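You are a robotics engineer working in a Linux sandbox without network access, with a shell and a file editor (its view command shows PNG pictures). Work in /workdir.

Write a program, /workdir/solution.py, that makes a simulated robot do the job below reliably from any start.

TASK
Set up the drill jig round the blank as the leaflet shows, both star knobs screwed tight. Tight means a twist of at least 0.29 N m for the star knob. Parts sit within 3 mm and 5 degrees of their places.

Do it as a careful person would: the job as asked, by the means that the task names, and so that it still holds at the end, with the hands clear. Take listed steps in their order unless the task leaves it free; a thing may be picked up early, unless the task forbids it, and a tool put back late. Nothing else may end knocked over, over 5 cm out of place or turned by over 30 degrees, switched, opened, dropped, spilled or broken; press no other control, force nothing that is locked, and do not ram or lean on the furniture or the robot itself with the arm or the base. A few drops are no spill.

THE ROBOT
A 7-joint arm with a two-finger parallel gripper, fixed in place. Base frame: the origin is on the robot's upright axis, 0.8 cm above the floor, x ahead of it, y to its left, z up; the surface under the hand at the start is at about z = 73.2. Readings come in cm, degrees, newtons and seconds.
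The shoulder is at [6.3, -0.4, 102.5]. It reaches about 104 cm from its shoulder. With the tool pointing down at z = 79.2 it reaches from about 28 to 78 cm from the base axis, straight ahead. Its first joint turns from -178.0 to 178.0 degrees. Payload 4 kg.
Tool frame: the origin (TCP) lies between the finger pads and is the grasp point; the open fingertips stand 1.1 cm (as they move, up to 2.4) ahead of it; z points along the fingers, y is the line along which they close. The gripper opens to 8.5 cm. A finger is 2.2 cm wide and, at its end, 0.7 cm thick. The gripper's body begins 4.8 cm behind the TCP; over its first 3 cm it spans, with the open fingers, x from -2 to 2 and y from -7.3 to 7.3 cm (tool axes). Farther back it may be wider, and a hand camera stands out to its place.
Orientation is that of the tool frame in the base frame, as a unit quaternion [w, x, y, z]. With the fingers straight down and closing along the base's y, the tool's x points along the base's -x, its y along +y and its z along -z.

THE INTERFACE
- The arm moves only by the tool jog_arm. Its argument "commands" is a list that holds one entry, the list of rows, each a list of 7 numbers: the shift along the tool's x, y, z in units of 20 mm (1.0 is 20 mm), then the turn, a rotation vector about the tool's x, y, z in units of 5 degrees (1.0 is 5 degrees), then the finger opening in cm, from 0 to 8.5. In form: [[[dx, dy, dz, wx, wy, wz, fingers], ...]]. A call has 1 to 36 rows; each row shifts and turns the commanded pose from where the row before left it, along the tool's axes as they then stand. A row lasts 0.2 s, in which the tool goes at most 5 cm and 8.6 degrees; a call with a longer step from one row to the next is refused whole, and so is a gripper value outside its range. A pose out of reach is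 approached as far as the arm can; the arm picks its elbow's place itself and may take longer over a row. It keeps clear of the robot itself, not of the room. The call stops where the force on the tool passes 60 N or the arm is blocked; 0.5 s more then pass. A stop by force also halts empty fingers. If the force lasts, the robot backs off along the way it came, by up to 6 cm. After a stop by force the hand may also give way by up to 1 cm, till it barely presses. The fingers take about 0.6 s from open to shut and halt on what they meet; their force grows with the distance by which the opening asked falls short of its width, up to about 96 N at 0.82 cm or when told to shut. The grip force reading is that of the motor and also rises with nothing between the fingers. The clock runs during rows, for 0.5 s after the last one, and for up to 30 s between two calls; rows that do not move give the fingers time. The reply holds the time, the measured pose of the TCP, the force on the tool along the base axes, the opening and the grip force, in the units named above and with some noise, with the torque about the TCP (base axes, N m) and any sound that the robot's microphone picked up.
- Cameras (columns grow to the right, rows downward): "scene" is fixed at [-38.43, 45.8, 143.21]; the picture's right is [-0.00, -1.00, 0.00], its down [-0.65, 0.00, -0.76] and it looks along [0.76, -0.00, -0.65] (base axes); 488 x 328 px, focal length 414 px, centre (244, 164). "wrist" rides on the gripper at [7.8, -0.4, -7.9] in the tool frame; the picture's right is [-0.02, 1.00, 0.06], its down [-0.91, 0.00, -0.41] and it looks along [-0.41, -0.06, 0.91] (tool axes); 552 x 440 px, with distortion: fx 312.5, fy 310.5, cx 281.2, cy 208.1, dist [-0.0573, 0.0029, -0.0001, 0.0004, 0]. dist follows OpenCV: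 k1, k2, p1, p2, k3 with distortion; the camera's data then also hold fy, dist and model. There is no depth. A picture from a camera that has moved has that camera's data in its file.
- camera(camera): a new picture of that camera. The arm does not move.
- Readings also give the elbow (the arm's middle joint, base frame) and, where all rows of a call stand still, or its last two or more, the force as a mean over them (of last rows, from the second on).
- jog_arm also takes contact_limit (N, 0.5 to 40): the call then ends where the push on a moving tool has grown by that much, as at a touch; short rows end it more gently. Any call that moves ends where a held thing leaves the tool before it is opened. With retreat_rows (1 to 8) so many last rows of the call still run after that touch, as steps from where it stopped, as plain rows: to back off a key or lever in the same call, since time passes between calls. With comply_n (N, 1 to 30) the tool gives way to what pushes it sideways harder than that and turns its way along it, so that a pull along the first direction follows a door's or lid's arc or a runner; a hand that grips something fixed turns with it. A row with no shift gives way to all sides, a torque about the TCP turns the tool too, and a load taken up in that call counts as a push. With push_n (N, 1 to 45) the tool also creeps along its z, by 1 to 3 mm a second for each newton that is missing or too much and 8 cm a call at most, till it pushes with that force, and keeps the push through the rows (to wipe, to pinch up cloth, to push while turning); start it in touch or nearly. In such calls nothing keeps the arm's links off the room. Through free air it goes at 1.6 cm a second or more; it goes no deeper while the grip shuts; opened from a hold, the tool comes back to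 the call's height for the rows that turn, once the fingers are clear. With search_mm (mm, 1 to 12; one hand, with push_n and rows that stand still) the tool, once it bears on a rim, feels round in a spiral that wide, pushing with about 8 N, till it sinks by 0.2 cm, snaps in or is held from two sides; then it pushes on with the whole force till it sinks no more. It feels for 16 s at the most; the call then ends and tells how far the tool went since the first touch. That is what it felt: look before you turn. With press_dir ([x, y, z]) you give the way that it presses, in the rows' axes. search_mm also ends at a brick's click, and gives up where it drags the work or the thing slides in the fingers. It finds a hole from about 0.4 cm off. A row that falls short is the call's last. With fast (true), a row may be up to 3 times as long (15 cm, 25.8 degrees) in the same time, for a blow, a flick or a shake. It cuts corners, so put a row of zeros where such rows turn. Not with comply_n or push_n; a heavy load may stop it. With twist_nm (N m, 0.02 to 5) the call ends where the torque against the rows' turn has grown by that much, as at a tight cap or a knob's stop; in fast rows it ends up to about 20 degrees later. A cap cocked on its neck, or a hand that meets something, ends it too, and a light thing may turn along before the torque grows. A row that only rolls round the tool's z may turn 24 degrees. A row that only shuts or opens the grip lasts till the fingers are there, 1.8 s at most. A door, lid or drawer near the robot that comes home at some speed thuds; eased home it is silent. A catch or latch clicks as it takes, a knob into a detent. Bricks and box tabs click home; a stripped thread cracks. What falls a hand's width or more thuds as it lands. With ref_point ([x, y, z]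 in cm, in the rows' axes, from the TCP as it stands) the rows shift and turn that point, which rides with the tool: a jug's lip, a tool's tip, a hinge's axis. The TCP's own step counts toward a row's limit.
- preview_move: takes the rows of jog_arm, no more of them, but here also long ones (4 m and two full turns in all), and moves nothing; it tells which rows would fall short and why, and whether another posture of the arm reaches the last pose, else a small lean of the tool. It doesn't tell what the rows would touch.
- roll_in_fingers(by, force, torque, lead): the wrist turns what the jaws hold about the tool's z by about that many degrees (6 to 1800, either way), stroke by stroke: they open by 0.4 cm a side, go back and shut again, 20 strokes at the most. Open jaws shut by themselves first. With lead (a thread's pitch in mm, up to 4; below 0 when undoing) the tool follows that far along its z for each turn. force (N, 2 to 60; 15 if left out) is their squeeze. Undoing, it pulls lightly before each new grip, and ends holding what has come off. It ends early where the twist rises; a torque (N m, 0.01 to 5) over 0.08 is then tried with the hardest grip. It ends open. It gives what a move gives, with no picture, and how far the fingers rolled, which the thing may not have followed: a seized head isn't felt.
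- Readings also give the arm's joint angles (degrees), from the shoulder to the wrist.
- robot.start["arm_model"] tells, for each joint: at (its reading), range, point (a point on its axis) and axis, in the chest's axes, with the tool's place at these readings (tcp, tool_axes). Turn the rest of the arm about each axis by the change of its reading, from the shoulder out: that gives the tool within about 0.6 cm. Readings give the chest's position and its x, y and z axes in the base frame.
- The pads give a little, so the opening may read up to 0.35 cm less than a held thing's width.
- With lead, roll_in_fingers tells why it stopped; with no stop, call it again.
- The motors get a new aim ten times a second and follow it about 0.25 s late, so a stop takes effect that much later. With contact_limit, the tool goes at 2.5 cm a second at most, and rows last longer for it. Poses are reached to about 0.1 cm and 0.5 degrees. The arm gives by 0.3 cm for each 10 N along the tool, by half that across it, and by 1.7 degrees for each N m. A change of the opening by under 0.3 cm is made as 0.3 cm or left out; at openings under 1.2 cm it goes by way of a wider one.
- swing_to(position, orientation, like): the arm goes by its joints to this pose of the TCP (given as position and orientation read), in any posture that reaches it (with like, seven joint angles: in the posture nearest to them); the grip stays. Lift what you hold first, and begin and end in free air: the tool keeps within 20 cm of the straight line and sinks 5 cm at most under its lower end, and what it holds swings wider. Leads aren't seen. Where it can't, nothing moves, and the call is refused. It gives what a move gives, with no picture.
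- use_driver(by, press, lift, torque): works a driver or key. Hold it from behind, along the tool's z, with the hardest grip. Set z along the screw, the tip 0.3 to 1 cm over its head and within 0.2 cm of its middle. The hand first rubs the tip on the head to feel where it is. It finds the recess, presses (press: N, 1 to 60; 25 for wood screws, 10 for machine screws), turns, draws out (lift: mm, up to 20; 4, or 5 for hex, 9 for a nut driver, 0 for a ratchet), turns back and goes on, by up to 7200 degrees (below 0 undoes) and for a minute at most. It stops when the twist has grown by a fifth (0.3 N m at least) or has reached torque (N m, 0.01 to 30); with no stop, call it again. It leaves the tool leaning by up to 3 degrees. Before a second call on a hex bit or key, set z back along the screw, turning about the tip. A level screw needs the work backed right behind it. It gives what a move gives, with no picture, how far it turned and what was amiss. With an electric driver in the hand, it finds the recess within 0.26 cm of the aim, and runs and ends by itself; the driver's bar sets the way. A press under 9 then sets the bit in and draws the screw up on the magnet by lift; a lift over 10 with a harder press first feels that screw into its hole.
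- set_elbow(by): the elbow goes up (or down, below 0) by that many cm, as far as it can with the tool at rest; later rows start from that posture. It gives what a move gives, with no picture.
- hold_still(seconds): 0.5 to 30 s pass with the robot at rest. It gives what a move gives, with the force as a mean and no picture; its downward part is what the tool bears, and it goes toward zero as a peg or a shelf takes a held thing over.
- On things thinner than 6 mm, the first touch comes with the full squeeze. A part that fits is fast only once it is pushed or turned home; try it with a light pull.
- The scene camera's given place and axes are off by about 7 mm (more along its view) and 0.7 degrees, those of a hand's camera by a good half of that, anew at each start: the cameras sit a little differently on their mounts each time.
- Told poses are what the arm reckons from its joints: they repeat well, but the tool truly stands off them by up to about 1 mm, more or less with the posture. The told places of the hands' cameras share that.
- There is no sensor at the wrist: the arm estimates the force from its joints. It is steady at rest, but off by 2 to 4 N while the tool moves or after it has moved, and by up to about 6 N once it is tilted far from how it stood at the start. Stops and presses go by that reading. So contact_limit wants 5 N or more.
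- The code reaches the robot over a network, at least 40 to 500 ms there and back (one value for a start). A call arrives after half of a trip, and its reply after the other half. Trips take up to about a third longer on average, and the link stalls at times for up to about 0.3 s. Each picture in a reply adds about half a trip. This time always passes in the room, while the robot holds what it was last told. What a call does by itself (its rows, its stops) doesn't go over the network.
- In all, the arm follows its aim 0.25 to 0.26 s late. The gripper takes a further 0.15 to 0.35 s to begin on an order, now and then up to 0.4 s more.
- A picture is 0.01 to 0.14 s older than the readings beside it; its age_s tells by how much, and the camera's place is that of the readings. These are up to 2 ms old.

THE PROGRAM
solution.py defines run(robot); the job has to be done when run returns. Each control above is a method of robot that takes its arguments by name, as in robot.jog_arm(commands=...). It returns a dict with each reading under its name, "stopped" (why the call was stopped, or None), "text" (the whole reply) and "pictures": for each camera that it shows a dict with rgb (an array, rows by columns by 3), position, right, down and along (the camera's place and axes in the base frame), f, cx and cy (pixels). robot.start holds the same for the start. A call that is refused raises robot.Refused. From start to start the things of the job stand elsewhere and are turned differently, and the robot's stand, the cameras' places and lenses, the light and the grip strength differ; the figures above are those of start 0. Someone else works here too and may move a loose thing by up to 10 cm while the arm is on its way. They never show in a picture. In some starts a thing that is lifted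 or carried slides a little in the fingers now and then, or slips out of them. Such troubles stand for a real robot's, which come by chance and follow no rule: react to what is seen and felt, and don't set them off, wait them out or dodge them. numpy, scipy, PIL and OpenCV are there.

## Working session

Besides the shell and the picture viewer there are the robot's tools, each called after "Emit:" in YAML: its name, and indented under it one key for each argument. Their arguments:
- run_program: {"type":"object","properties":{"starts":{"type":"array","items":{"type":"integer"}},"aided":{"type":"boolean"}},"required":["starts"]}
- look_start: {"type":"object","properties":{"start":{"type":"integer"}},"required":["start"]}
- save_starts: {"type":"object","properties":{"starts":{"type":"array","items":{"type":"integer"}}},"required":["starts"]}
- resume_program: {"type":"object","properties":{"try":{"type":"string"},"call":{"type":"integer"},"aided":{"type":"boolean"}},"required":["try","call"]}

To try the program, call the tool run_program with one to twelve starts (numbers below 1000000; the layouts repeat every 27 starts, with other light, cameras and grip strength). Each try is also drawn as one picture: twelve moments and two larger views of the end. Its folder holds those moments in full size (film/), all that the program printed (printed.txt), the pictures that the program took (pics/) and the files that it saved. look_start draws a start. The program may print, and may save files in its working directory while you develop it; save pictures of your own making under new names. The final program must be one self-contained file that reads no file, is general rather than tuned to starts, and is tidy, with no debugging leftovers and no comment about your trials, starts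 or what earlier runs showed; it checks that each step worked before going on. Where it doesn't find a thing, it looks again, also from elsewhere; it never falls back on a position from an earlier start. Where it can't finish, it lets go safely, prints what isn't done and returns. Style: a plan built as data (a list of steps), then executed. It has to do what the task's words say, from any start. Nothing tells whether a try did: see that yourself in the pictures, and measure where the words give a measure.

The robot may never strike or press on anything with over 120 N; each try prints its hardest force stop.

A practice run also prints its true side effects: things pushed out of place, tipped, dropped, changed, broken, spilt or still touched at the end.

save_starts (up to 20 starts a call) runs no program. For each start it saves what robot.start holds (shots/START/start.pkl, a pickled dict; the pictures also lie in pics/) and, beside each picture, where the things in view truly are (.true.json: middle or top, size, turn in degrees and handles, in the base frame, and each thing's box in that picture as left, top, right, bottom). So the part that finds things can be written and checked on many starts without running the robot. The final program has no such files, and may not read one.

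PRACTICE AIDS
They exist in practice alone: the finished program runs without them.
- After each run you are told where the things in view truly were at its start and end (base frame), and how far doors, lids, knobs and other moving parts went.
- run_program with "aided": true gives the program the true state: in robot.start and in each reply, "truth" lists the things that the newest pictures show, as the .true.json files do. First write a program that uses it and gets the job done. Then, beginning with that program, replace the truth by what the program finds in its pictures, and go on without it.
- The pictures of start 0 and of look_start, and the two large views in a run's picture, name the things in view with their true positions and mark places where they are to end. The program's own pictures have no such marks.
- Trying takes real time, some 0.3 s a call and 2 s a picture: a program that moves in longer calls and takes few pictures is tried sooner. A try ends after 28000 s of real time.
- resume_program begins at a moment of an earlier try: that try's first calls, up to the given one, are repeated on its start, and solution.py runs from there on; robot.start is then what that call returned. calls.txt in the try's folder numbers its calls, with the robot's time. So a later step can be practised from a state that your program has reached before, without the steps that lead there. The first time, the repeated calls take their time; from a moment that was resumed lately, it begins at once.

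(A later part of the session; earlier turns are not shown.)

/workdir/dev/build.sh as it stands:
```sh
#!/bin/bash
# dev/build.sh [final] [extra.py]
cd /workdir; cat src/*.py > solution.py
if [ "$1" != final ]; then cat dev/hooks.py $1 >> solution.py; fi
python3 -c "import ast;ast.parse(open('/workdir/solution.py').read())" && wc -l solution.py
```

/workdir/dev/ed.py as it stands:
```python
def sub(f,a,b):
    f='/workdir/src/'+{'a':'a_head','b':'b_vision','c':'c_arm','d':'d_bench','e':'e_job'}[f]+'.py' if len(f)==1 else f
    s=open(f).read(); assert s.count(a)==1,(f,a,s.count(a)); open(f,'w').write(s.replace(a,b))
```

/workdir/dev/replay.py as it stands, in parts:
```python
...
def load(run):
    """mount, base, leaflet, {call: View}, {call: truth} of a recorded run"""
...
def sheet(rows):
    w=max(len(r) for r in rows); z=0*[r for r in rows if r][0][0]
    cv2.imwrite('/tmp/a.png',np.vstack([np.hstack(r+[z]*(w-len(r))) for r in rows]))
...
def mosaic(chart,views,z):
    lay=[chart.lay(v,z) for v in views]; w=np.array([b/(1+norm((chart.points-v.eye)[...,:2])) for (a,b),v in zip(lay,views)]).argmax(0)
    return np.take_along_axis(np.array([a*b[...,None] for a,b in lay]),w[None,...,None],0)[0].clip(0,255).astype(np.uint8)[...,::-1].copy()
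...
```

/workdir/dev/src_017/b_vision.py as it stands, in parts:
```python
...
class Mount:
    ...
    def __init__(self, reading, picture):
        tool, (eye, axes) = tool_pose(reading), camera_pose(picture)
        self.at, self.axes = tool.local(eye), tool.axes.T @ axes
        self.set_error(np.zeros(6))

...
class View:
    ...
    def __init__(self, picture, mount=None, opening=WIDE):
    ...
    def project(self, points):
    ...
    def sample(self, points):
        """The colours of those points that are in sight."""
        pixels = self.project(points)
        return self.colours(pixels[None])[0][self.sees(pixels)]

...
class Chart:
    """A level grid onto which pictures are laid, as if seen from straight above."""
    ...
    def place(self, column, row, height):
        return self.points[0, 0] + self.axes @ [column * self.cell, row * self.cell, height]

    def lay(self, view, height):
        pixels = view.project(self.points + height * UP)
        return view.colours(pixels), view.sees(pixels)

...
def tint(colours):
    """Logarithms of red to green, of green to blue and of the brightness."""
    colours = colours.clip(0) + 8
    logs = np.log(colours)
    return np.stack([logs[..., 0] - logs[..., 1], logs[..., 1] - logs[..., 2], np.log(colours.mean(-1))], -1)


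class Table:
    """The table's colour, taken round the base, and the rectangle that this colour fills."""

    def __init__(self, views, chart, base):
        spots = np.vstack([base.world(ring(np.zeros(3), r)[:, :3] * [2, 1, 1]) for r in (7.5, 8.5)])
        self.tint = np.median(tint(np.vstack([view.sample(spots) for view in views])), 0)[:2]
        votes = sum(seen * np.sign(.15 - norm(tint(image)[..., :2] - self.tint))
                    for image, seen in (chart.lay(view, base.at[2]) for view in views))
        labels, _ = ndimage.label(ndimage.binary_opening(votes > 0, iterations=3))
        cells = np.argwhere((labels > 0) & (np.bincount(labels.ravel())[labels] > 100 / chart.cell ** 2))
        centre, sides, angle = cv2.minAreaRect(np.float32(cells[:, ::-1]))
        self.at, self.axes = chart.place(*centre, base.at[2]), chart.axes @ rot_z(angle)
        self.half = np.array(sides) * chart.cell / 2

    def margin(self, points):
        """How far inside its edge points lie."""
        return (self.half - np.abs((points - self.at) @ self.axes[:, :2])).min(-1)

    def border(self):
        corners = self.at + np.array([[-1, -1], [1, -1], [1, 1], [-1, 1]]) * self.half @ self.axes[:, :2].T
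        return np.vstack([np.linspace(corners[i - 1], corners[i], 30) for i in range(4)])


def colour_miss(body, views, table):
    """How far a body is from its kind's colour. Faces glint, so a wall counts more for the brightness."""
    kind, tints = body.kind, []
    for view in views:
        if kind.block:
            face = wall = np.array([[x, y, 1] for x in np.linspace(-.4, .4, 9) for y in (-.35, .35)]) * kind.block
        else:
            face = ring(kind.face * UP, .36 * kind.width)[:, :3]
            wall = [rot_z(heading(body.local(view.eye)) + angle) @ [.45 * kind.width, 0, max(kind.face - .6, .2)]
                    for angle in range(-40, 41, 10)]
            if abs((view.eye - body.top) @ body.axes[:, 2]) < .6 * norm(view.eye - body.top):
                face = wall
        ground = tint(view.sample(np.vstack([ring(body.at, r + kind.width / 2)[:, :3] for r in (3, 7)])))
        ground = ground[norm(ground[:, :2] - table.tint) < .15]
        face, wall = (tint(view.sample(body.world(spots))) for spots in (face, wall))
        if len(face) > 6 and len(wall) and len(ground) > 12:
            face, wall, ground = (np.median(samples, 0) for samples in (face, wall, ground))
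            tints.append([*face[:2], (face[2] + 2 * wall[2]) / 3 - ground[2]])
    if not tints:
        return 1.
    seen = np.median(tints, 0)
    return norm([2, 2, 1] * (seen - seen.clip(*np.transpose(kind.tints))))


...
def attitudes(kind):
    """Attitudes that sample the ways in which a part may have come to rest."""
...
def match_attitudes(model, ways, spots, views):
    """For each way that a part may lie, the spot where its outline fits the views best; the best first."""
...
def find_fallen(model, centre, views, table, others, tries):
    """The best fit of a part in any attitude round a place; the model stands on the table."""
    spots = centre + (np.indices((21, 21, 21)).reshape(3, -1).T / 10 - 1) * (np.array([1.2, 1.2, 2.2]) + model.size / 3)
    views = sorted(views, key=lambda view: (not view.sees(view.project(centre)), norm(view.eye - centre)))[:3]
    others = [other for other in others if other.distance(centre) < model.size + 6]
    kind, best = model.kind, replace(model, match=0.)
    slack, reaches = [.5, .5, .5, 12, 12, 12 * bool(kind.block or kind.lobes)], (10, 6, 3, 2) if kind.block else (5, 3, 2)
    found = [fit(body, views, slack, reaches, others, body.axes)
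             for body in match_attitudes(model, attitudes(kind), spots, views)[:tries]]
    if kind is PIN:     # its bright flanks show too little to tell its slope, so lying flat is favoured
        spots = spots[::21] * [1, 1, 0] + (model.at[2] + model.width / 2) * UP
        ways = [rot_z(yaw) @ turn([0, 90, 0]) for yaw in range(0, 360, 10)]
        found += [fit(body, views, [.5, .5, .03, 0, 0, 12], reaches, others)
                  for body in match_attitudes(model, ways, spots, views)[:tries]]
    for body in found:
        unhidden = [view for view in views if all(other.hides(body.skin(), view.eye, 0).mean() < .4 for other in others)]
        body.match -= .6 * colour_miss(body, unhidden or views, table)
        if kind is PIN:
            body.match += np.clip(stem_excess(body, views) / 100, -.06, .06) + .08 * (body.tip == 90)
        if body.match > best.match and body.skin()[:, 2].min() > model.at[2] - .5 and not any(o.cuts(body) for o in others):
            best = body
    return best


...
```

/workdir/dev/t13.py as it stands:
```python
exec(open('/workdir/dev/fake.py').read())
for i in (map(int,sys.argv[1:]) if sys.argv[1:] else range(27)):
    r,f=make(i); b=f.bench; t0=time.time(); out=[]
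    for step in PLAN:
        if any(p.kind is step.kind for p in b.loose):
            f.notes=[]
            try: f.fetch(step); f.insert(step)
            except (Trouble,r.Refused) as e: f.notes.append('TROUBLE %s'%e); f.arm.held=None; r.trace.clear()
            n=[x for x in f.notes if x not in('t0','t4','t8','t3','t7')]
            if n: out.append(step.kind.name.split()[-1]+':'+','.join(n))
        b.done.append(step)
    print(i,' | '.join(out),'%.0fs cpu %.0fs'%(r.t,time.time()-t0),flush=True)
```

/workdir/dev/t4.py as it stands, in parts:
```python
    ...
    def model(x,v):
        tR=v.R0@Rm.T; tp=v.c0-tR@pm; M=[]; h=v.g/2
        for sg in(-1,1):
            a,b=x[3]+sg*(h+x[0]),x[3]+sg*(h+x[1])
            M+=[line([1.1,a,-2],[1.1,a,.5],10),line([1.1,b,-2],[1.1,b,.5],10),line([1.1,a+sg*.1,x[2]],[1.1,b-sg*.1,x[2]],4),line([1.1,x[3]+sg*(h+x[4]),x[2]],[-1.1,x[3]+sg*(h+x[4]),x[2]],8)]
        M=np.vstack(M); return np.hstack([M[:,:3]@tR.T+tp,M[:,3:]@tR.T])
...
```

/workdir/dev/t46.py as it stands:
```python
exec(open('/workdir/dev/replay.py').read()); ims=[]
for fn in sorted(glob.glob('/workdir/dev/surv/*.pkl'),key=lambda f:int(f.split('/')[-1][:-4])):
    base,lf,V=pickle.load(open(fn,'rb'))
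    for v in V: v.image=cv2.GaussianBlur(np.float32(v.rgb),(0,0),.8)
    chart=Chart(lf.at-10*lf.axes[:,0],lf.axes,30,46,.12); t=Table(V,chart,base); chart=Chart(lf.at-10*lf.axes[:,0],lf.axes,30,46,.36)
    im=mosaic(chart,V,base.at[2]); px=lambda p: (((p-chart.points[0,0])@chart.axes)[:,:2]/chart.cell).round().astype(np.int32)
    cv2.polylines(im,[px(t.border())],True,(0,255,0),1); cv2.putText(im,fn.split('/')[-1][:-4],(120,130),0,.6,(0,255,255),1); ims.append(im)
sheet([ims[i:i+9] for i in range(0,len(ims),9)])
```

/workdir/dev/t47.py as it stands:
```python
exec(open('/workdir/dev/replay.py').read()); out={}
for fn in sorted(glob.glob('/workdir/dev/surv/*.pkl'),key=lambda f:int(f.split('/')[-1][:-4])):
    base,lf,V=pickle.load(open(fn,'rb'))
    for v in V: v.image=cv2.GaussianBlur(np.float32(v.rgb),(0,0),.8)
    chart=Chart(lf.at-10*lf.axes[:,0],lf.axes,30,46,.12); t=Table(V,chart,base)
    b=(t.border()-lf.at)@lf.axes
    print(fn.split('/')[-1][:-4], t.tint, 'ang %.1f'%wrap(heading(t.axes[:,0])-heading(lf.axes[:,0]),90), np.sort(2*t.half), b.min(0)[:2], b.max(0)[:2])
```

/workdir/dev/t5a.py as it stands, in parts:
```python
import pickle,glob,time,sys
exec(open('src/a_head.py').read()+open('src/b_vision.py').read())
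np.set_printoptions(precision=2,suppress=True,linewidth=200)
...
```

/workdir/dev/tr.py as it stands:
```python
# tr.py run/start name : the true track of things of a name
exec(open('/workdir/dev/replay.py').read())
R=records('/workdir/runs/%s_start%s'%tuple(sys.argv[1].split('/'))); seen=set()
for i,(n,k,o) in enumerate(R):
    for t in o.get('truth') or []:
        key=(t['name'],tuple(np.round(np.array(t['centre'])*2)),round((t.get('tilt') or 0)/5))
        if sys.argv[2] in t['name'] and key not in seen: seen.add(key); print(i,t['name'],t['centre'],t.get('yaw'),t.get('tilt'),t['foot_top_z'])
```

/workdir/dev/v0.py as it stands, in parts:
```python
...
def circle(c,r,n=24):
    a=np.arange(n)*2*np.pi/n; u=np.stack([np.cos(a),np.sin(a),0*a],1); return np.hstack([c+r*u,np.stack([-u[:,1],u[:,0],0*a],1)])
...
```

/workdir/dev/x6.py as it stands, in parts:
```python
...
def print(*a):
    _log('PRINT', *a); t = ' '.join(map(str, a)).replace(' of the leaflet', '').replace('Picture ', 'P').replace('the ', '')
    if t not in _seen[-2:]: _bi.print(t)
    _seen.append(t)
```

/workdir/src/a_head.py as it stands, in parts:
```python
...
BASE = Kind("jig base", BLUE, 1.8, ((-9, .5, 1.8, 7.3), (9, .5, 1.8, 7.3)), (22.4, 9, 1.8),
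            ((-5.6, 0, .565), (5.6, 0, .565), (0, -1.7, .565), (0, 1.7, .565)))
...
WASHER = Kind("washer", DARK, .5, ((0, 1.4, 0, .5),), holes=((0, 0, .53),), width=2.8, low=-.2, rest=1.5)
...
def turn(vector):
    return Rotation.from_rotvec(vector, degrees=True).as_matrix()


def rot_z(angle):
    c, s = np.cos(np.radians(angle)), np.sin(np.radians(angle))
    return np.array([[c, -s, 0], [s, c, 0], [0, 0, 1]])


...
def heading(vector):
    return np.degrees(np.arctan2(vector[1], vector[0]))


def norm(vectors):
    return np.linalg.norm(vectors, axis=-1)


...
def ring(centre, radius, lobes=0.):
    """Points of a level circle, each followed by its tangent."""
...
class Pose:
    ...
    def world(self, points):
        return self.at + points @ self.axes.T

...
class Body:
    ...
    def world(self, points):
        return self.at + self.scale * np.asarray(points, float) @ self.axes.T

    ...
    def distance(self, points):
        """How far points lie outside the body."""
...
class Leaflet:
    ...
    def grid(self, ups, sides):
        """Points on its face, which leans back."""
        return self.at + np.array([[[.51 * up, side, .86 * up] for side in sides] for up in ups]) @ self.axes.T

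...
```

View /tmp/a.png

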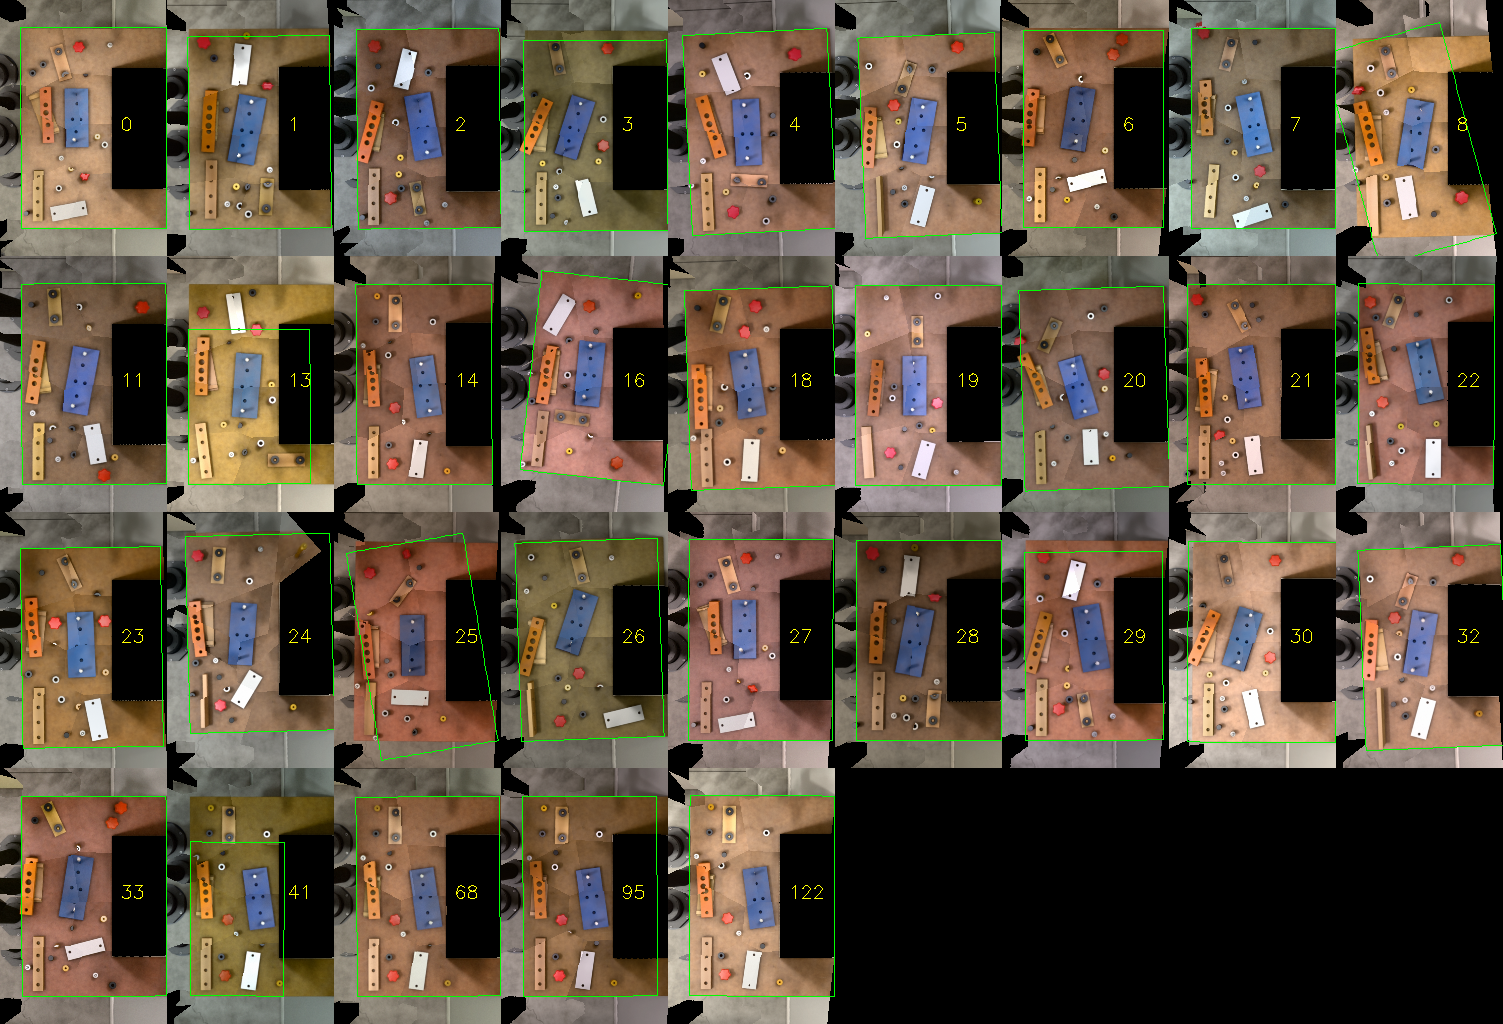

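```bash
cd /workdir && python3 - <<'E'
exec(open('dev/ed.py').read())
sub('b','''        votes = sum(seen * np.sign(.15 - norm(tint(image)[..., :2] - self.tint))
                    for image, seen in (chart.lay(view, base.at[2]) for view in views))
''','''        votes = sum(seen * (self.shows(tint(image)) - .5) for image, seen in (chart.lay(view, base.at[2]) for view in views))
''')
sub('b','''    def margin(self, points):
''','''    def shows(self, tints):
        """Which tints are the table's, whose colour looks deeper in the shade."""
        depth = (tints[..., :2] @ self.tint / norm(self.tint) ** 2).clip(.9, 1.8)
        return norm(tints[..., :2] - depth[..., None] * self.tint) < .13

    def margin(self, points):
''')
sub('b','''ground[norm(ground[:, :2] - table.tint) < .15]''','''ground[table.shows(ground)]''')
E
dev/build.sh; python3 dev/t47.py
```

```text
1746 solution.py
0 [0.23 0.27] ang 0.0 [58.2  72.36] [-38.32 -36.28] [19.88 36.08]
1 [0.19 0.35] ang -0.5 [51.43 71.96] [-32.61 -36.12] [19.41 36.26]
2 [0.28 0.21] ang 0.0 [51.96 71.88] [-32.08 -35.8 ] [19.88 36.08]
3 [0.08 0.37] ang 0.0 [51.84 72.12] [-31.96 -35.2 ] [19.88 36.92]
4 [0.29 0.18] ang -2.7 [53.16 72.18] [-35.   -36.06] [21.51 38.56]
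5 [0.23 0.19] ang -1.0 [51.07 73.05] [-31.79 -34.39] [20.5  39.51]
6 [0.33 0.3 ] ang 0.3 [52.01 72.06] [-32.63 -36.34] [19.77 36.  ]
7 [0.12 0.2 ] ang 0.0 [52.2 72. ] [-32.32 -35.92] [19.88 36.08]
8 [0.27 0.39] ang -2.0 [49.07 72.29] [-35.06 -33.9 ] [16.56 40.09]
11 [0.23 0.24] ang 0.0 [52.2  72.12] [-32.32 -36.16] [19.88 35.96]
13 [0.21 0.57] ang 0.0 [52.32 71.88] [-32.44 -35.92] [19.88 35.96]
14 [0.35 0.23] ang 0.0 [49.56 72.12] [-32.2  -36.04] [17.36 36.08]
16 [0.34 0.09] ang 6.1 [51.83 72.14] [-33.27 -40.87] [25.96 36.39]
18 [0.35 0.3 ] ang -1.6 [53.32 72.04] [-34.38 -35.38] [20.98 38.15]
19 [0.26 0.11] ang 0.0 [52.8 72. ] [-32.92 -35.56] [19.88 36.44]
20 [0.24 0.16] ang -1.5 [53.21 72.1 ] [-34.13 -35.18] [20.98 38.3 ]
21 [0.31 0.26] ang 0.0 [53.64 72.12] [-33.88 -36.04] [19.76 36.08]
22 [0.35 0.13] ang 0.2 [49.03 71.97] [-32.31 -36.11] [17.   36.05]
23 [0.29 0.49] ang -0.8 [51.95 71.93] [-33.39 -33.74] [19.55 38.91]
24 [0.22 0.22] ang -1.4 [52.06 72.13] [-33.64 -39.88] [20.2  33.52]
25 [0.5  0.27] ang 0.3 [51.22 71.91] [-33.18 -35.52] [18.47 36.7 ]
26 [0.13 0.4 ] ang -1.4 [53.39 72.02] [-35.   -37.29] [20.12 36.01]
27 [0.34 0.07] ang 0.1 [51.87 72.27] [-32.74 -36.26] [19.28 36.12]
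28 [0.27 0.29] ang 0.0 [52.92 72.12] [-33.04 -36.16] [19.88 35.96]
29 [0.39 0.19] ang -0.2 [49.69 71.99] [-32.03 -36.04] [17.86 36.1 ]
30 [0.23 0.19] ang 0.3 [54.02 72.12] [-34.15 -35.46] [20.24 36.93]
32 [0.26 0.18] ang -0.9 [51.29 73.29] [-32.  -34.5] [20.47 39.6 ]
33 [0.4  0.21] ang 0.0 [52.2 72. ] [-32.32 -35.92] [19.88 36.08]
41 [0.16 0.67] ang -0.2 [51.76 71.88] [-32.11 -36.  ] [19.92 36.08]
68 [0.32 0.31] ang 0.0 [52.2 72. ] [-32.32 -35.92] [19.88 36.08]
95 [0.29 0.4 ] ang -0.8 [52.   72.35] [-32.96 -36.55] [20.03 36.52]
122 [0.23 0.24] ang 0.2 [52.14 72.16] [-32.56 -36.31] [19.9  36.07]
```

```bash
cd /workdir && cat > dev/t48.py <<'E'
exec(open('/workdir/dev/replay.py').read()); import json
for n in (0,4,5,8,16,18,20,24,26,32):
    base,lf,V=pickle.load(open('/workdir/dev/surv/%d.pkl'%n,'rb'))
    T=[t for f in glob.glob('/workdir/shots/%d/pics/*.true.json'%n) for t in (lambda j: j if isinstance(j,list) else j.get('things',[]))(json.load(open(f)))]
    L=[t for t in T if 'leaf' in t['name']]
    print(n, lf.at, round(heading(lf.axes[:,0]),1), round(lf.half,1), L[:1])
    if n==0:
        for v in V: v.image=cv2.GaussianBlur(np.float32(v.rgb),(0,0),.8)
        chart=Chart(lf.at-10*lf.axes[:,0],lf.axes,30,46,.12); t=Table(V,chart,base)
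        votes = sum(seen * (t.shows(tint(image)) - .5) for image, seen in (chart.lay(view, base.at[2]) for view in V))
        im=mosaic(chart,V,base.at[2]); m=np.uint8(np.dstack([votes>0]*3)*255); sheet([[im,m]])
E
python3 dev/t48.py | cut -c1-400
```

```text
0 [47.82 64.89 73.98] 49.1 21.8 []
4 [68.09 24.   75.5 ] 14.2 20.1 []
5 [48.43 56.74 74.77] 46.2 20.3 []
8 [56.82 48.49 75.27] 42.7 20.3 []
16 [42.98 66.01 74.5 ] 46.1 20.3 []
18 [52.59 49.08 74.82] 36.4 20.1 []
20 [41.36 61.39 74.47] 45.6 20.8 []
24 [69.68 38.5  75.  ] 15.9 19.8 []
26 [65.05 42.67 75.81] 34.3 19.8 []
32 [48.54 56.58 74.72] 46.1 20.2 []
```

View /tmp/a.png

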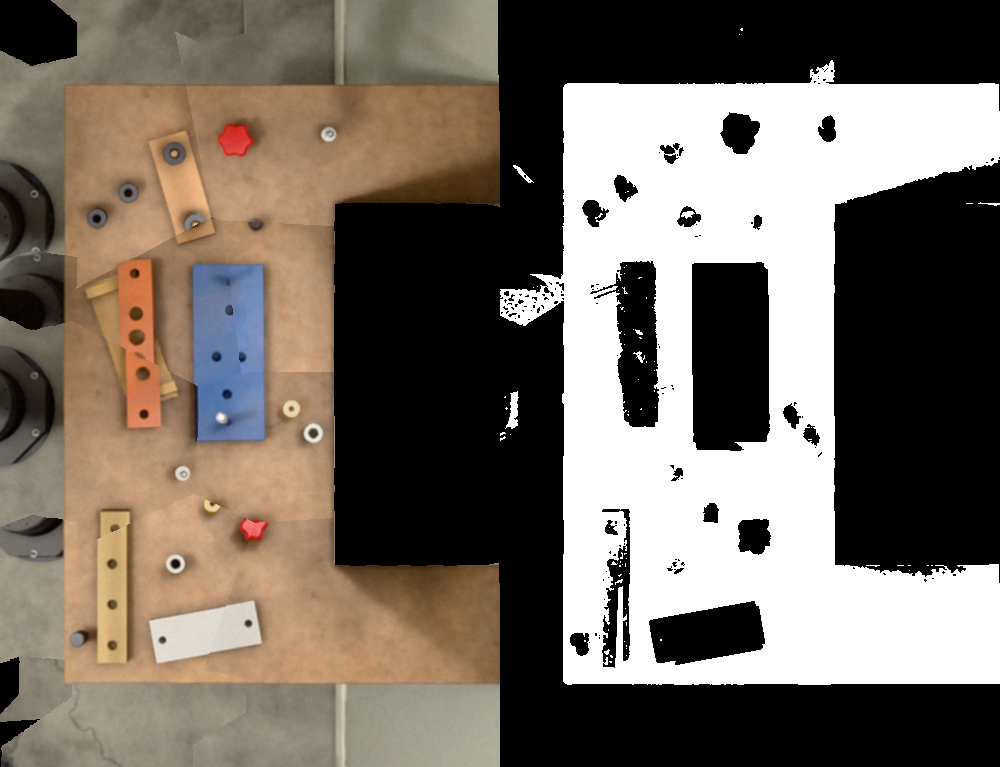

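```bash
cd /workdir && python3 - <<'E'
exec(open('dev/ed.py').read())
sub('b','''ndimage.label(ndimage.binary_opening(votes > 0, iterations=3))''','''ndimage.label(ndimage.grey_opening(votes > 0, int(2 / chart.cell)))''')
E
dev/build.sh; python3 dev/t47.py | awk '{print $1,$4,$5,$6,$7,$8,$9}' | paste - - - ; cat > dev/t49.py <<'E'
exec(open('/workdir/dev/replay.py').read()); rows=[]
for n in (16,5,8):
    base,lf,V=pickle.load(open('/workdir/dev/surv/%d.pkl'%n,'rb')); row=[]
    for v in (V[0],V[7],V[3]):
        im=np.array(v.rgb).copy()
        for p in v.project(lf.grid([0,.9,5,10,15,20],np.linspace(-lf.half,lf.half,15)).reshape(-1,3)): cv2.circle(im,tuple(p.round().astype(int)),2,(0,255,0),-1)
        row.append(cv2.resize(im,None,fx=.8,fy=.8))
    rows.append(row)
sheet(rows)
E
python3 dev/t49.py
```

```text
1746 solution.py
0 ang 0.0 [52.32 72.12] [-32.44 -36.04]	1 ang -0.3 [51.28 71.9 ] [-32.42	2 ang -0.5 [51.38 71.72] [-31.99 -35.93]
3 ang 0.0 [51.72 72.12] [-31.84 -35.2	4 ang -2.9 [52.16 72.2 ] [-35.02	5 ang -1.7 [51.13 72.47] [-31.83 -34.42]
6 ] ang 0.2 [51.34 71.95] [-32.36	7 ] ang 0.0 [51.96 71.88] [-32.08	8 ang -2.0 [48.91 72.23] [-34.9 -33.85]
11 ang 0.0 [52.2 71.88] [-32.32 -36.04]	13 ang 0.0 [52.2 71.88] [-32.32 -35.92]	14 ang 0.0 [49.56 72.12] [-32.2 -36.04]
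16 ang 0.0 [47.04 76.56] [-28.84 -40.48]	18 ] ang -1.9 [53.1 71.93] [-34.17	19 ang 0.0 [52.68 72. ] [-32.8
20 ang -1.6 [53.06 72.07] [-34. -35.2]	21 ang 0.0 [53.04 72. ] [-33.28	22 ang 0.3 [48.57 71.99] [-32.05 -36.17]
23 ang -0.8 [51.45 71.88] [-32.88 -33.69]	24 ang -1.4 [52.06 72.04] [-33.64 -39.78]	25 ang -10.6 [42.5 76.58] [-36.91 -38.95]
26 ] ang -1.3 [53.06 71.99] [-34.77	27 ang 0.0 [51.6 72. ] [-32.44	28 ang 0.0 [52.2 72. ] [-32.32
29 ang -0.2 [49.41 71.86] [-32. -36.03]	30 ang 0.0 [51.72 72.24] [-31.84 -35.32]	32 ang -1.0 [51.2 73.11] [-31.92 -34.42]
33 ang 0.0 [52.08 71.88] [-32.2 -35.92]	41 ang -0.3 [51.64 71.84] [-32.04 -36.01]	68 ang -0.5 [51.71 72.06] [-32.32 -36.2
95 ] ang -0.5 [51.91 72.03] [-32.52	122 ang 0.3 [52.03 72.16] [-32.51 -36.34]	
```

View /tmp/a.png

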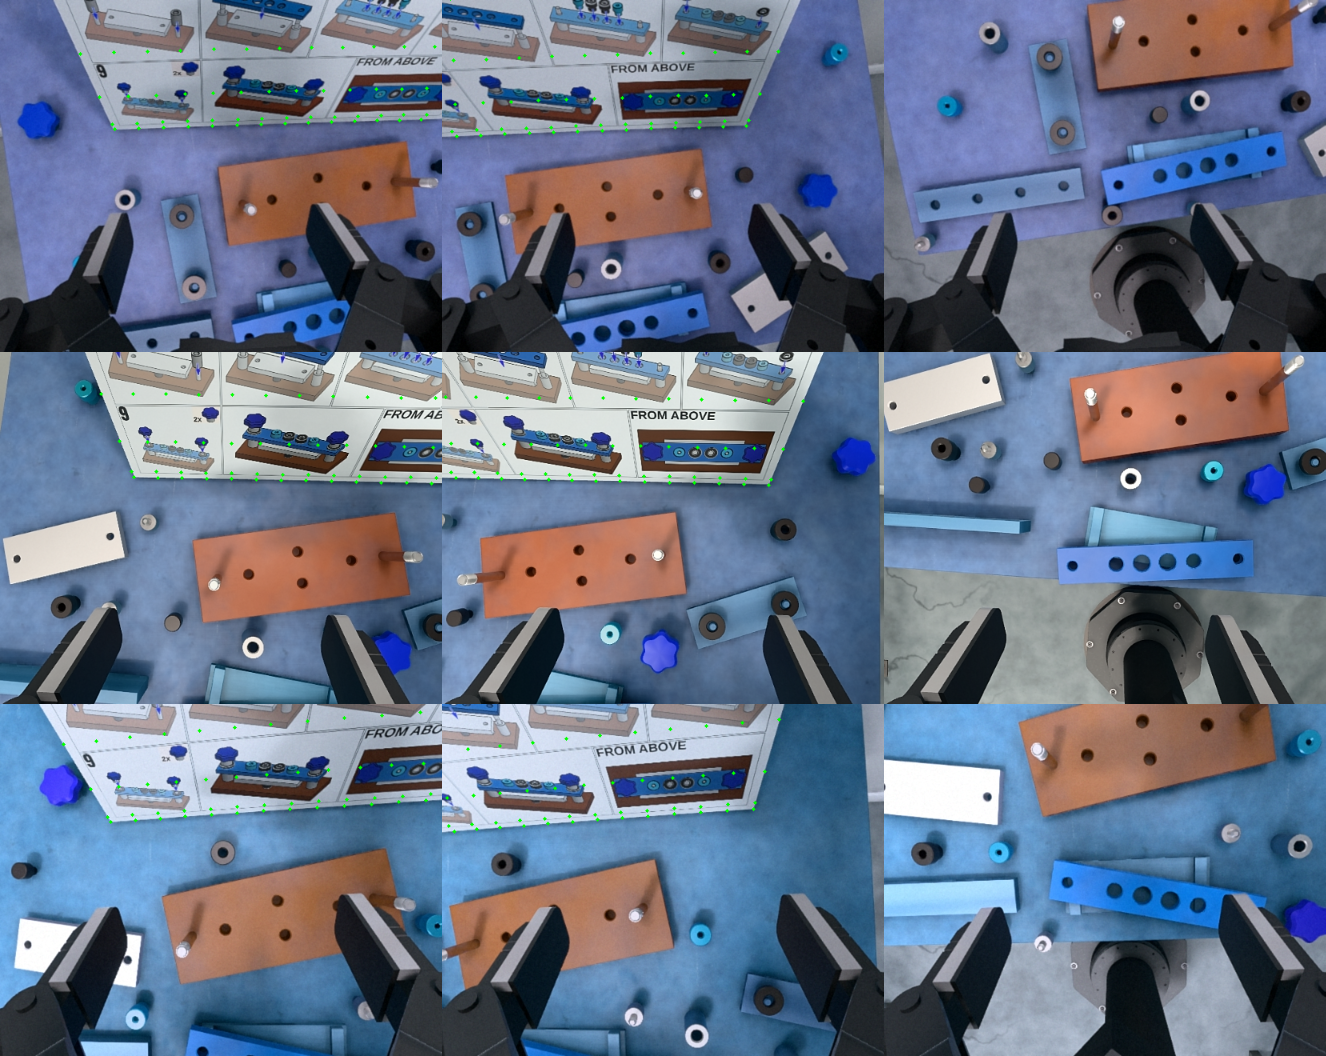

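```bash
cd /workdir && python3 - <<'E'
exec(open('dev/ed.py').read())
s=open('src/b_vision.py').read()
i=s.index('    def __init__(self, views, chart, base):\n        spots'); j=s.index('    def shows(self')
s=s[:i]+'''    def __init__(self, views, chart, base):
        def stretch(axis):
            """The most votes that a stretch along an axis gathers, and its two ends."""
            order = np.argsort(points @ axis)
            sums = np.cumsum(votes[order])
            return np.ptp(sums), *points[order[[sums.argmin(), sums.argmax()]]] @ axis

        spots = np.vstack([base.world(ring(np.zeros(3), r)[:, :3] * [2, 1, 1]) for r in (7.5, 8.5)])
        self.tint = np.median(tint(np.vstack([view.sample(spots) for view in views])), 0)[:2]
        votes = sum(seen * (self.shows(tint(image)) - .5) for image, seen in (chart.lay(view, base.at[2]) for view in views))
        points, votes = chart.points[::3, ::3].reshape(-1, 3), votes[::3, ::3].ravel().clip(-.15, .5)
        fits = {yaw: np.array([stretch(axis) for axis in rot_z(yaw).T[:2]])
                for yaw in heading(chart.axes[:, 0]) + np.arange(-15, 15, .5)}
        yaw = max(fits, key=lambda yaw: fits[yaw][:, 0].sum())
        _, low, high = fits[yaw].T
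        self.axes, self.half = rot_z(yaw), (high - low) / 2
        self.at = self.axes @ [*low + self.half, base.at[2]]

'''+s[j:]
open('src/b_vision.py','w').write(s)
E
dev/build.sh; sed -i "s/print(fn.*/print(fn.split('\/')[-1][:-4], 'a%.1f'%wrap(heading(t.axes[:,0])-heading(lf.axes[:,0]),90), (2*t.half).round(1), ((t.at-lf.at)@t.axes)[:2].round(1), end=' | ')/" dev/t47.py; python3 dev/t47.py; python3 dev/t46.py
```

```text
1754 solution.py
0 a0.0 [52.2 72.4] [-6.3 -0.1] | 1 a-0.5 [51.1 71.8] [-6.8 -0. ] | 2 a-0.5 [51.8 71.8] [-5.8  0. ] | 3 a0.5 [51.9 72.2] [-5.9  1. ] | 4 a-3.0 [53.2 72.2] [-6.6  0.9] | 5 a-2.0 [50.9 72.1] [-5.2  2.4] | 6 a0.0 [51.8 72. ] [-6.5 -0.3] | 7 a-0.5 [52.1 72. ] [-6.  -0.1] | 8 a-1.5 [49.5 71.9] [-8.6  2.9] | 11 a0.0 [52.2 71.6] [-6.3 -0.1] | 13 a0.0 [52.2 72. ] [-6.3 -0.3] | 14 a-0.5 [49.6 72.1] [-7.2  0. ] | 16 a6.5 [51.8 72. ] [-4.  -1.8] | 18 a-2.0 [53.1 71.9] [-6.4  1.2] | 19 a0.0 [52.9 72. ] [-6.7  0.4] | 20 a-1.5 [52.9 72.1] [-6.5  1.4] | 21 a0.5 [53.2 72.2] [-6.9  0.2] | 22 a0.0 [49. 72.] [-7.6 -0.3] | 23 a-0.5 [51.3 71.9] [-6.8  2.5] | 24 a-1.5 [51.8 72. ] [-6.7 -3.3] | 25 a0.5 [50.6 71.7] [-7.4  0.5] | 26 a-1.5 [53.1 72. ] [-7.2 -0.8] | 27 a0.0 [51.8 72. ] [-6.9 -0.3] | 28 a0.0 [52.2 72. ] [-6.3 -0.3] | 29 a0.0 [43.9 71.6] [-10.1  -0.1] | 30 a0.5 [51.9 71.9] [-5.9  0.7] | 32 a-2.5 [51.4 72.2] [-5.1  2.4] | 33 a0.0 [51.8 72. ] [-6.2 -0.3] | 41 a-0.5 [51.6 71.7] [-6.2  0.1] | 68 a-0.5 [52.1 72.1] [-6.  0.] | 95 a-0.5 [50.  72.1] [-7.3 -0.1] | 122 a0.0 [52.2 72. ] [-6.3 -0.3] | 
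```

View /tmp/a.png

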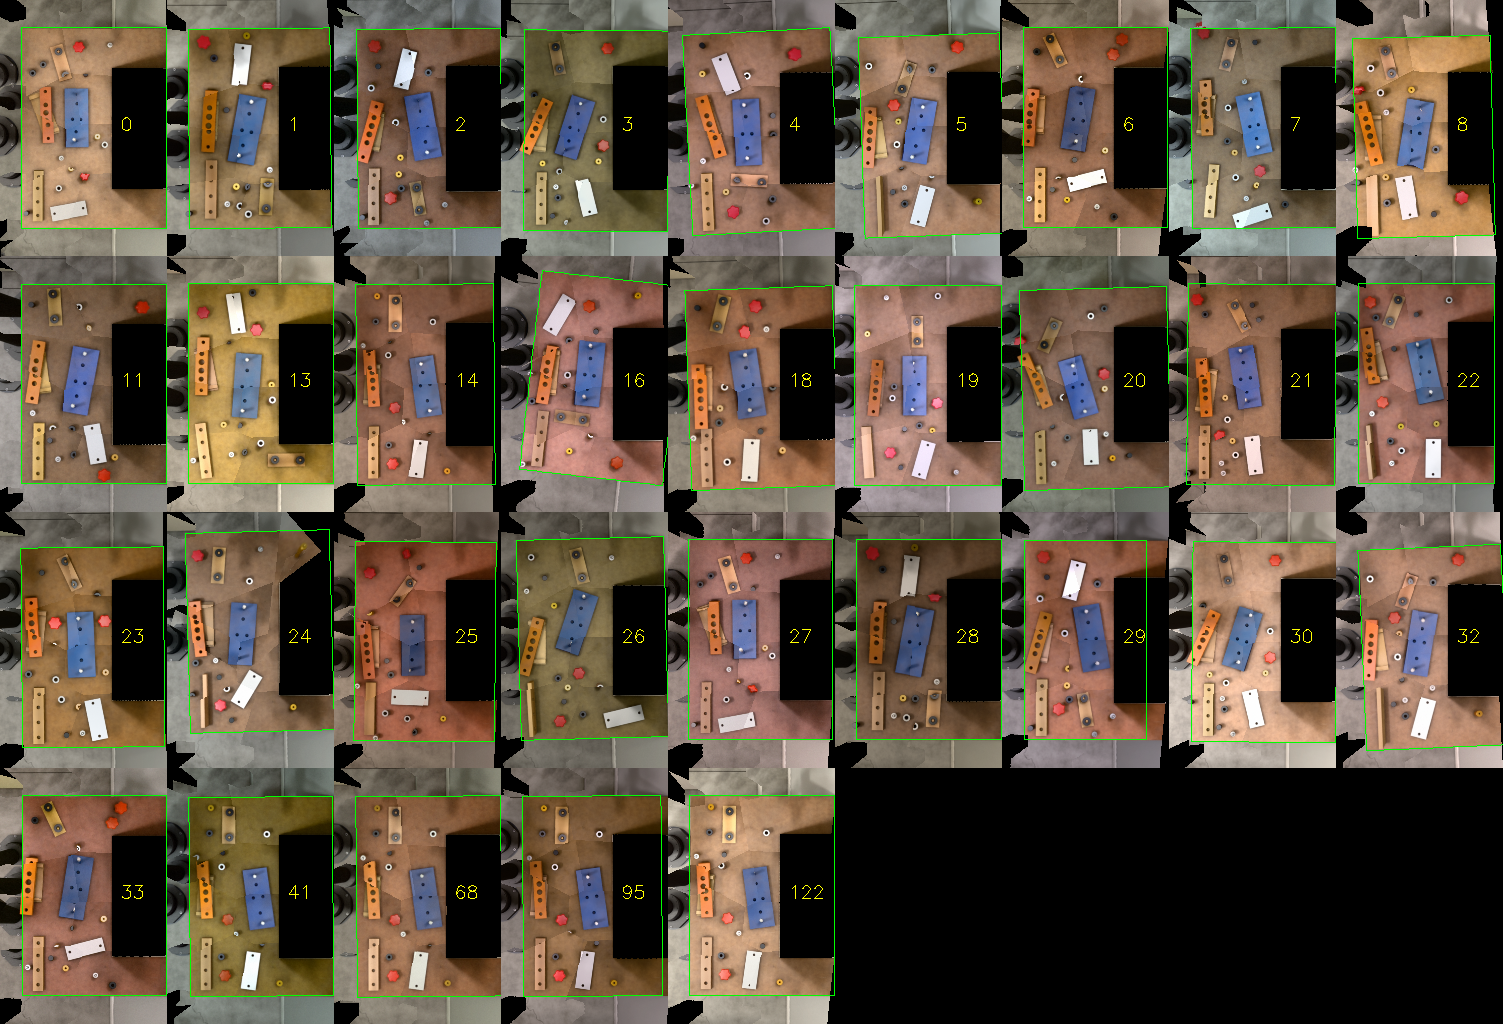

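```bash
cd /workdir && cat dev/t43.py dev/t39.py; time python3 dev/t43.py 017/25 0 48.4,43.6,77.6 | cut -c1-200 | tail -20
```

```text
# replay the survey after the nth trouble of a run: t43.py 017/25 nth
exec(open('/workdir/dev/replay.py').read()); import re
exec(open('/workdir/dev/hooks.py').read().split('class _Rec')[0].replace('def print','def _print'))
def state(run,nth):
    m,base,lf,table,ks,Z,T,R=load(run); L=open('/workdir/runs/%s_start%s/log.txt'%tuple(run.split('/'))).read().split('\n')
    i=[j for j,l in enumerate(L) if l.startswith('PRINT P')][nth]; k=int([re.match(r'attempt #(\d+)',l)[1] for l in L[:i] if l.startswith('attempt')][-1])
    ns=[int(l.split()[0]) for l in L[i:] if re.match(r'    \d+ pic',l)]; V=[Z[n] for n in ns[:8]]
    chart=Chart(lf.at-10*lf.axes[:,0],lf.axes,30,46,.12)
    class Rb: start=dec(R[0][2])
    f=Fitter(Rb); b=f.bench; f.arm.mount=m; b.base,b.leaflet,b.table,b.done=base,lf,table,PLAN[:k]; b.follow_jig(V,chart)
    b.loose=find_parts(V,chart,b.base,table,[s.kind for s in PLAN[k:]]); print(L[i],k,len(b.loose))
    return f,b,V,chart,PLAN[k].kind,Z,ns,T
if sys.argv[0].endswith('t43.py'):
    f,b,V,chart,kind,Z,ns,T=state(sys.argv[1],int(sys.argv[2])); model=replace(b.base,kind=kind); known=b.jig()+b.loose
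    P=spot_colour(model,V,chart,known,b.table)
    for p in P[:10]+([np.array(eval(sys.argv[3]))] if len(sys.argv)>3 else []): print(p,_s(find_fallen(model,p,V,b.table,known,6)))
    im=np.vstack([np.hstack([v.rgb[...,::-1] for v in V[i:i+4]]) for i in (0,4)]); cv2.imwrite('/tmp/a.png',cv2.resize(im,None,fx=.7,fy=.7,interpolation=cv2.INTER_AREA))
exec(open('/workdir/dev/replay.py').read())
D=pickle.load(open('/workdir/dev/pins.pkl','rb')); rows=[]
for run,ns,base,table,V,t,aim in D:
    for v in V: v.image=cv2.GaussianBlur(np.float32(v.rgb),(0,0),.8)
    others=[base]; c=np.array(t['centre'])
    if run=='014/3': others+=find_parts(V,Chart(c,np.eye(3),9,9,.12),base,table,[KNOB])
    b=find_fallen(replace(base,kind=PIN),aim,V,table,others,16); e=norm(b.world(1.64*UP)-c)
    print(run,ns[0],'t%.0f m%.2f e%.2f'%(b.tip,b.match,e),end='; ')
    rows.append([crop(v,c,70,150,[replace(b,kind=Kind('x',(),3.25,((0,.2,3,3.25),)))]) for v in [max(V,key=lambda v:-abs((v.eye-c)@b.axes[:,2]))]])
sheet([sum(rows[i:i+8],[]) for i in range(0,32,8)])
PRINT Picture 3 of the leaflet: INJ locating pin. 3 12
[48.64 43.65 77.74] <locating pin [48.31 41.8  78.7 ] y-179.9 t173.0 m0.02>
[46.02 54.28 82.24] <locating pin [44.06 55.92 82.7 ] y137.4 t131.0 m0.26>
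[40.77 55.9  76.99] <locating pin [38.02 56.95 79.94] y130.4 t99.8 m0.23>
[37.82 53.8  76.24] <locating pin [36.79 56.63 77.8 ] y142.6 t97.8 m0.22>
[48.4 43.6 77.6] <locating pin [48.33 41.72 78.93] y179.9 t174.8 m0.17>
real	0m26.678s
user	0m26.791s
sys	0m0.609s
```

```bash
cd /workdir && python3 - <<'E'
exec(open('dev/ed.py').read())
sub('b','''    """The best fit of a part in any attitude round a place; the model stands on the table."""
''','''    """The best fit of a part in any attitude round a place; the model stands in the base's place."""
    def free(places):
        taken = [other.distance(places) < .3 for other in others if not other.kind.block and other.kind is not WASHER]
        return places[~np.any(taken, 0)] if taken else places

''')
sub('b','''match_attitudes(model, attitudes(kind), spots, views)''','''match_attitudes(model, attitudes(kind), free(spots), views)''')
sub('b','''        ways = [rot_z(yaw) @ turn([0, 90, 0]) for yaw in range(0, 360, 10)]
''','''        spots[replace(model, kind=BASE).distance(spots) < 0, 2] += BASE.face * model.scale
        ways = [rot_z(yaw) @ turn([0, 90, 0]) for yaw in range(0, 360, 10)]
''')
sub('b','''match_attitudes(model, ways, spots, views)[:tries]]
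    for''','''match_attitudes(model, ways, free(spots), views)[:tries]]
    for''')
E
dev/build.sh; (python3 dev/t39.py > /tmp/t39.txt &) ; python3 dev/t43.py 017/25 0 | cut -c1-200 | tail -20; python3 dev/tr.py 017/25 pin | tail -4; sleep 100; cat /tmp/t39.txt
```

```text
1759 solution.py
PRINT Picture 3 of the leaflet: INJ locating pin. 3 12
[48.64 43.65 77.74] <locating pin [49.56 44.62 77.58] y-128.6 t90.0 m0.74>
[46.02 54.28 82.24] <locating pin [44.06 55.92 82.7 ] y137.4 t131.0 m0.26>
[40.77 55.9  76.99] <locating pin [38.02 56.95 79.94] y130.4 t99.8 m0.23>
[37.82 53.8  76.24] <locating pin [36.79 56.63 77.8 ] y142.6 t97.8 m0.22>
85 locating pin [53.3, 38.6, 77.7] 135.0 1 [76.1, 79.3]
102 locating pin [53.3, 38.6, 77.2] 135.0 0 [75.7, 78.8]
118 locating pin [47.9, 44.0, 77.6] 143.0 90 [76.4, 78.8]
119 locating pin [48.4, 43.6, 77.6] 143.0 90 [76.7, 78.5]
013/22 97 t90 m0.70 e0.06; 013/22 114 t90 m0.75 e0.07; 013/22 145 t90 m0.76 e0.04; 013/22 177 t90 m0.71 e0.05; 014/0 104 t90 m0.81 e0.22; 014/2 135 t90 m0.76 e0.17; 014/22 148 t90 m0.72 e0.28; 014/22 165 t90 m0.71 e0.07; 014/22 181 t82 m0.67 e0.07; 014/22 197 t90 m0.68 e0.08; 014/23 189 t90 m0.73 e0.03; 014/23 205 t90 m0.79 e0.04; 014/3 104 t90 m0.75 e0.59; 014/3 130 t90 m0.78 e0.30; 014/3 181 t82 m0.75 e0.48; 014/3 207 t90 m0.72 e0.16; 014/4 119 t90 m0.75 e0.06; 014/4 157 t90 m0.82 e0.08; 014/4 185 t90 m0.84 e0.08; 014/4 215 t90 m0.82 e0.07; 014/4 245 t90 m0.85 e0.07; 014/4 263 t90 m0.79 e0.09; 016/27 81 t90 m0.89 e0.08; 016/27 98 t90 m0.79 e0.07; 016/28 224 t90 m0.75 e0.08; 016/28 243 t90 m0.79 e0.06; 016/32 114 t90 m0.68 e0.06; 016/32 148 t90 m0.69 e0.07; 016/32 191 t90 m0.79 e0.09; 016/32 226 t90 m0.76 e0.08; 016/32 249 t90 m0.73 e0.11; 016/41 138 t90 m0.78 e0.11; 
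```

```bash
cd /workdir && python3 - <<'E'
exec(open('dev/ed.py').read())
sub('b','''        taken = [other.distance(places) < .3 for other in others if not other.kind.block and other.kind is not WASHER]
        return places[~np.any(taken, 0)] if taken else places
''','''        solids = [other for other in others if not other.kind.block and other.kind is not WASHER]
        gaps = np.min([np.full(len(places), .3)] + [other.distance(places) for other in solids], 0)
        return places[gaps == gaps.max()]
''')
E
dev/build.sh; python3 dev/t43.py 017/25 0 | cut -c1-200 | head -2; cp -r src dev/src_018; timeout 500 python3 dev/t13.py 14 | tail -3 | cut -c1-300
```

```text
1760 solution.py
PRINT Picture 3 of the leaflet: INJ locating pin. 3 12
[48.64 43.65 77.74] <locating pin [49.56 44.62 77.58] y-128.6 t90.0 m0.74>
14 blank:t16 | bush:t28,STAGE 306s cpu 12s
```

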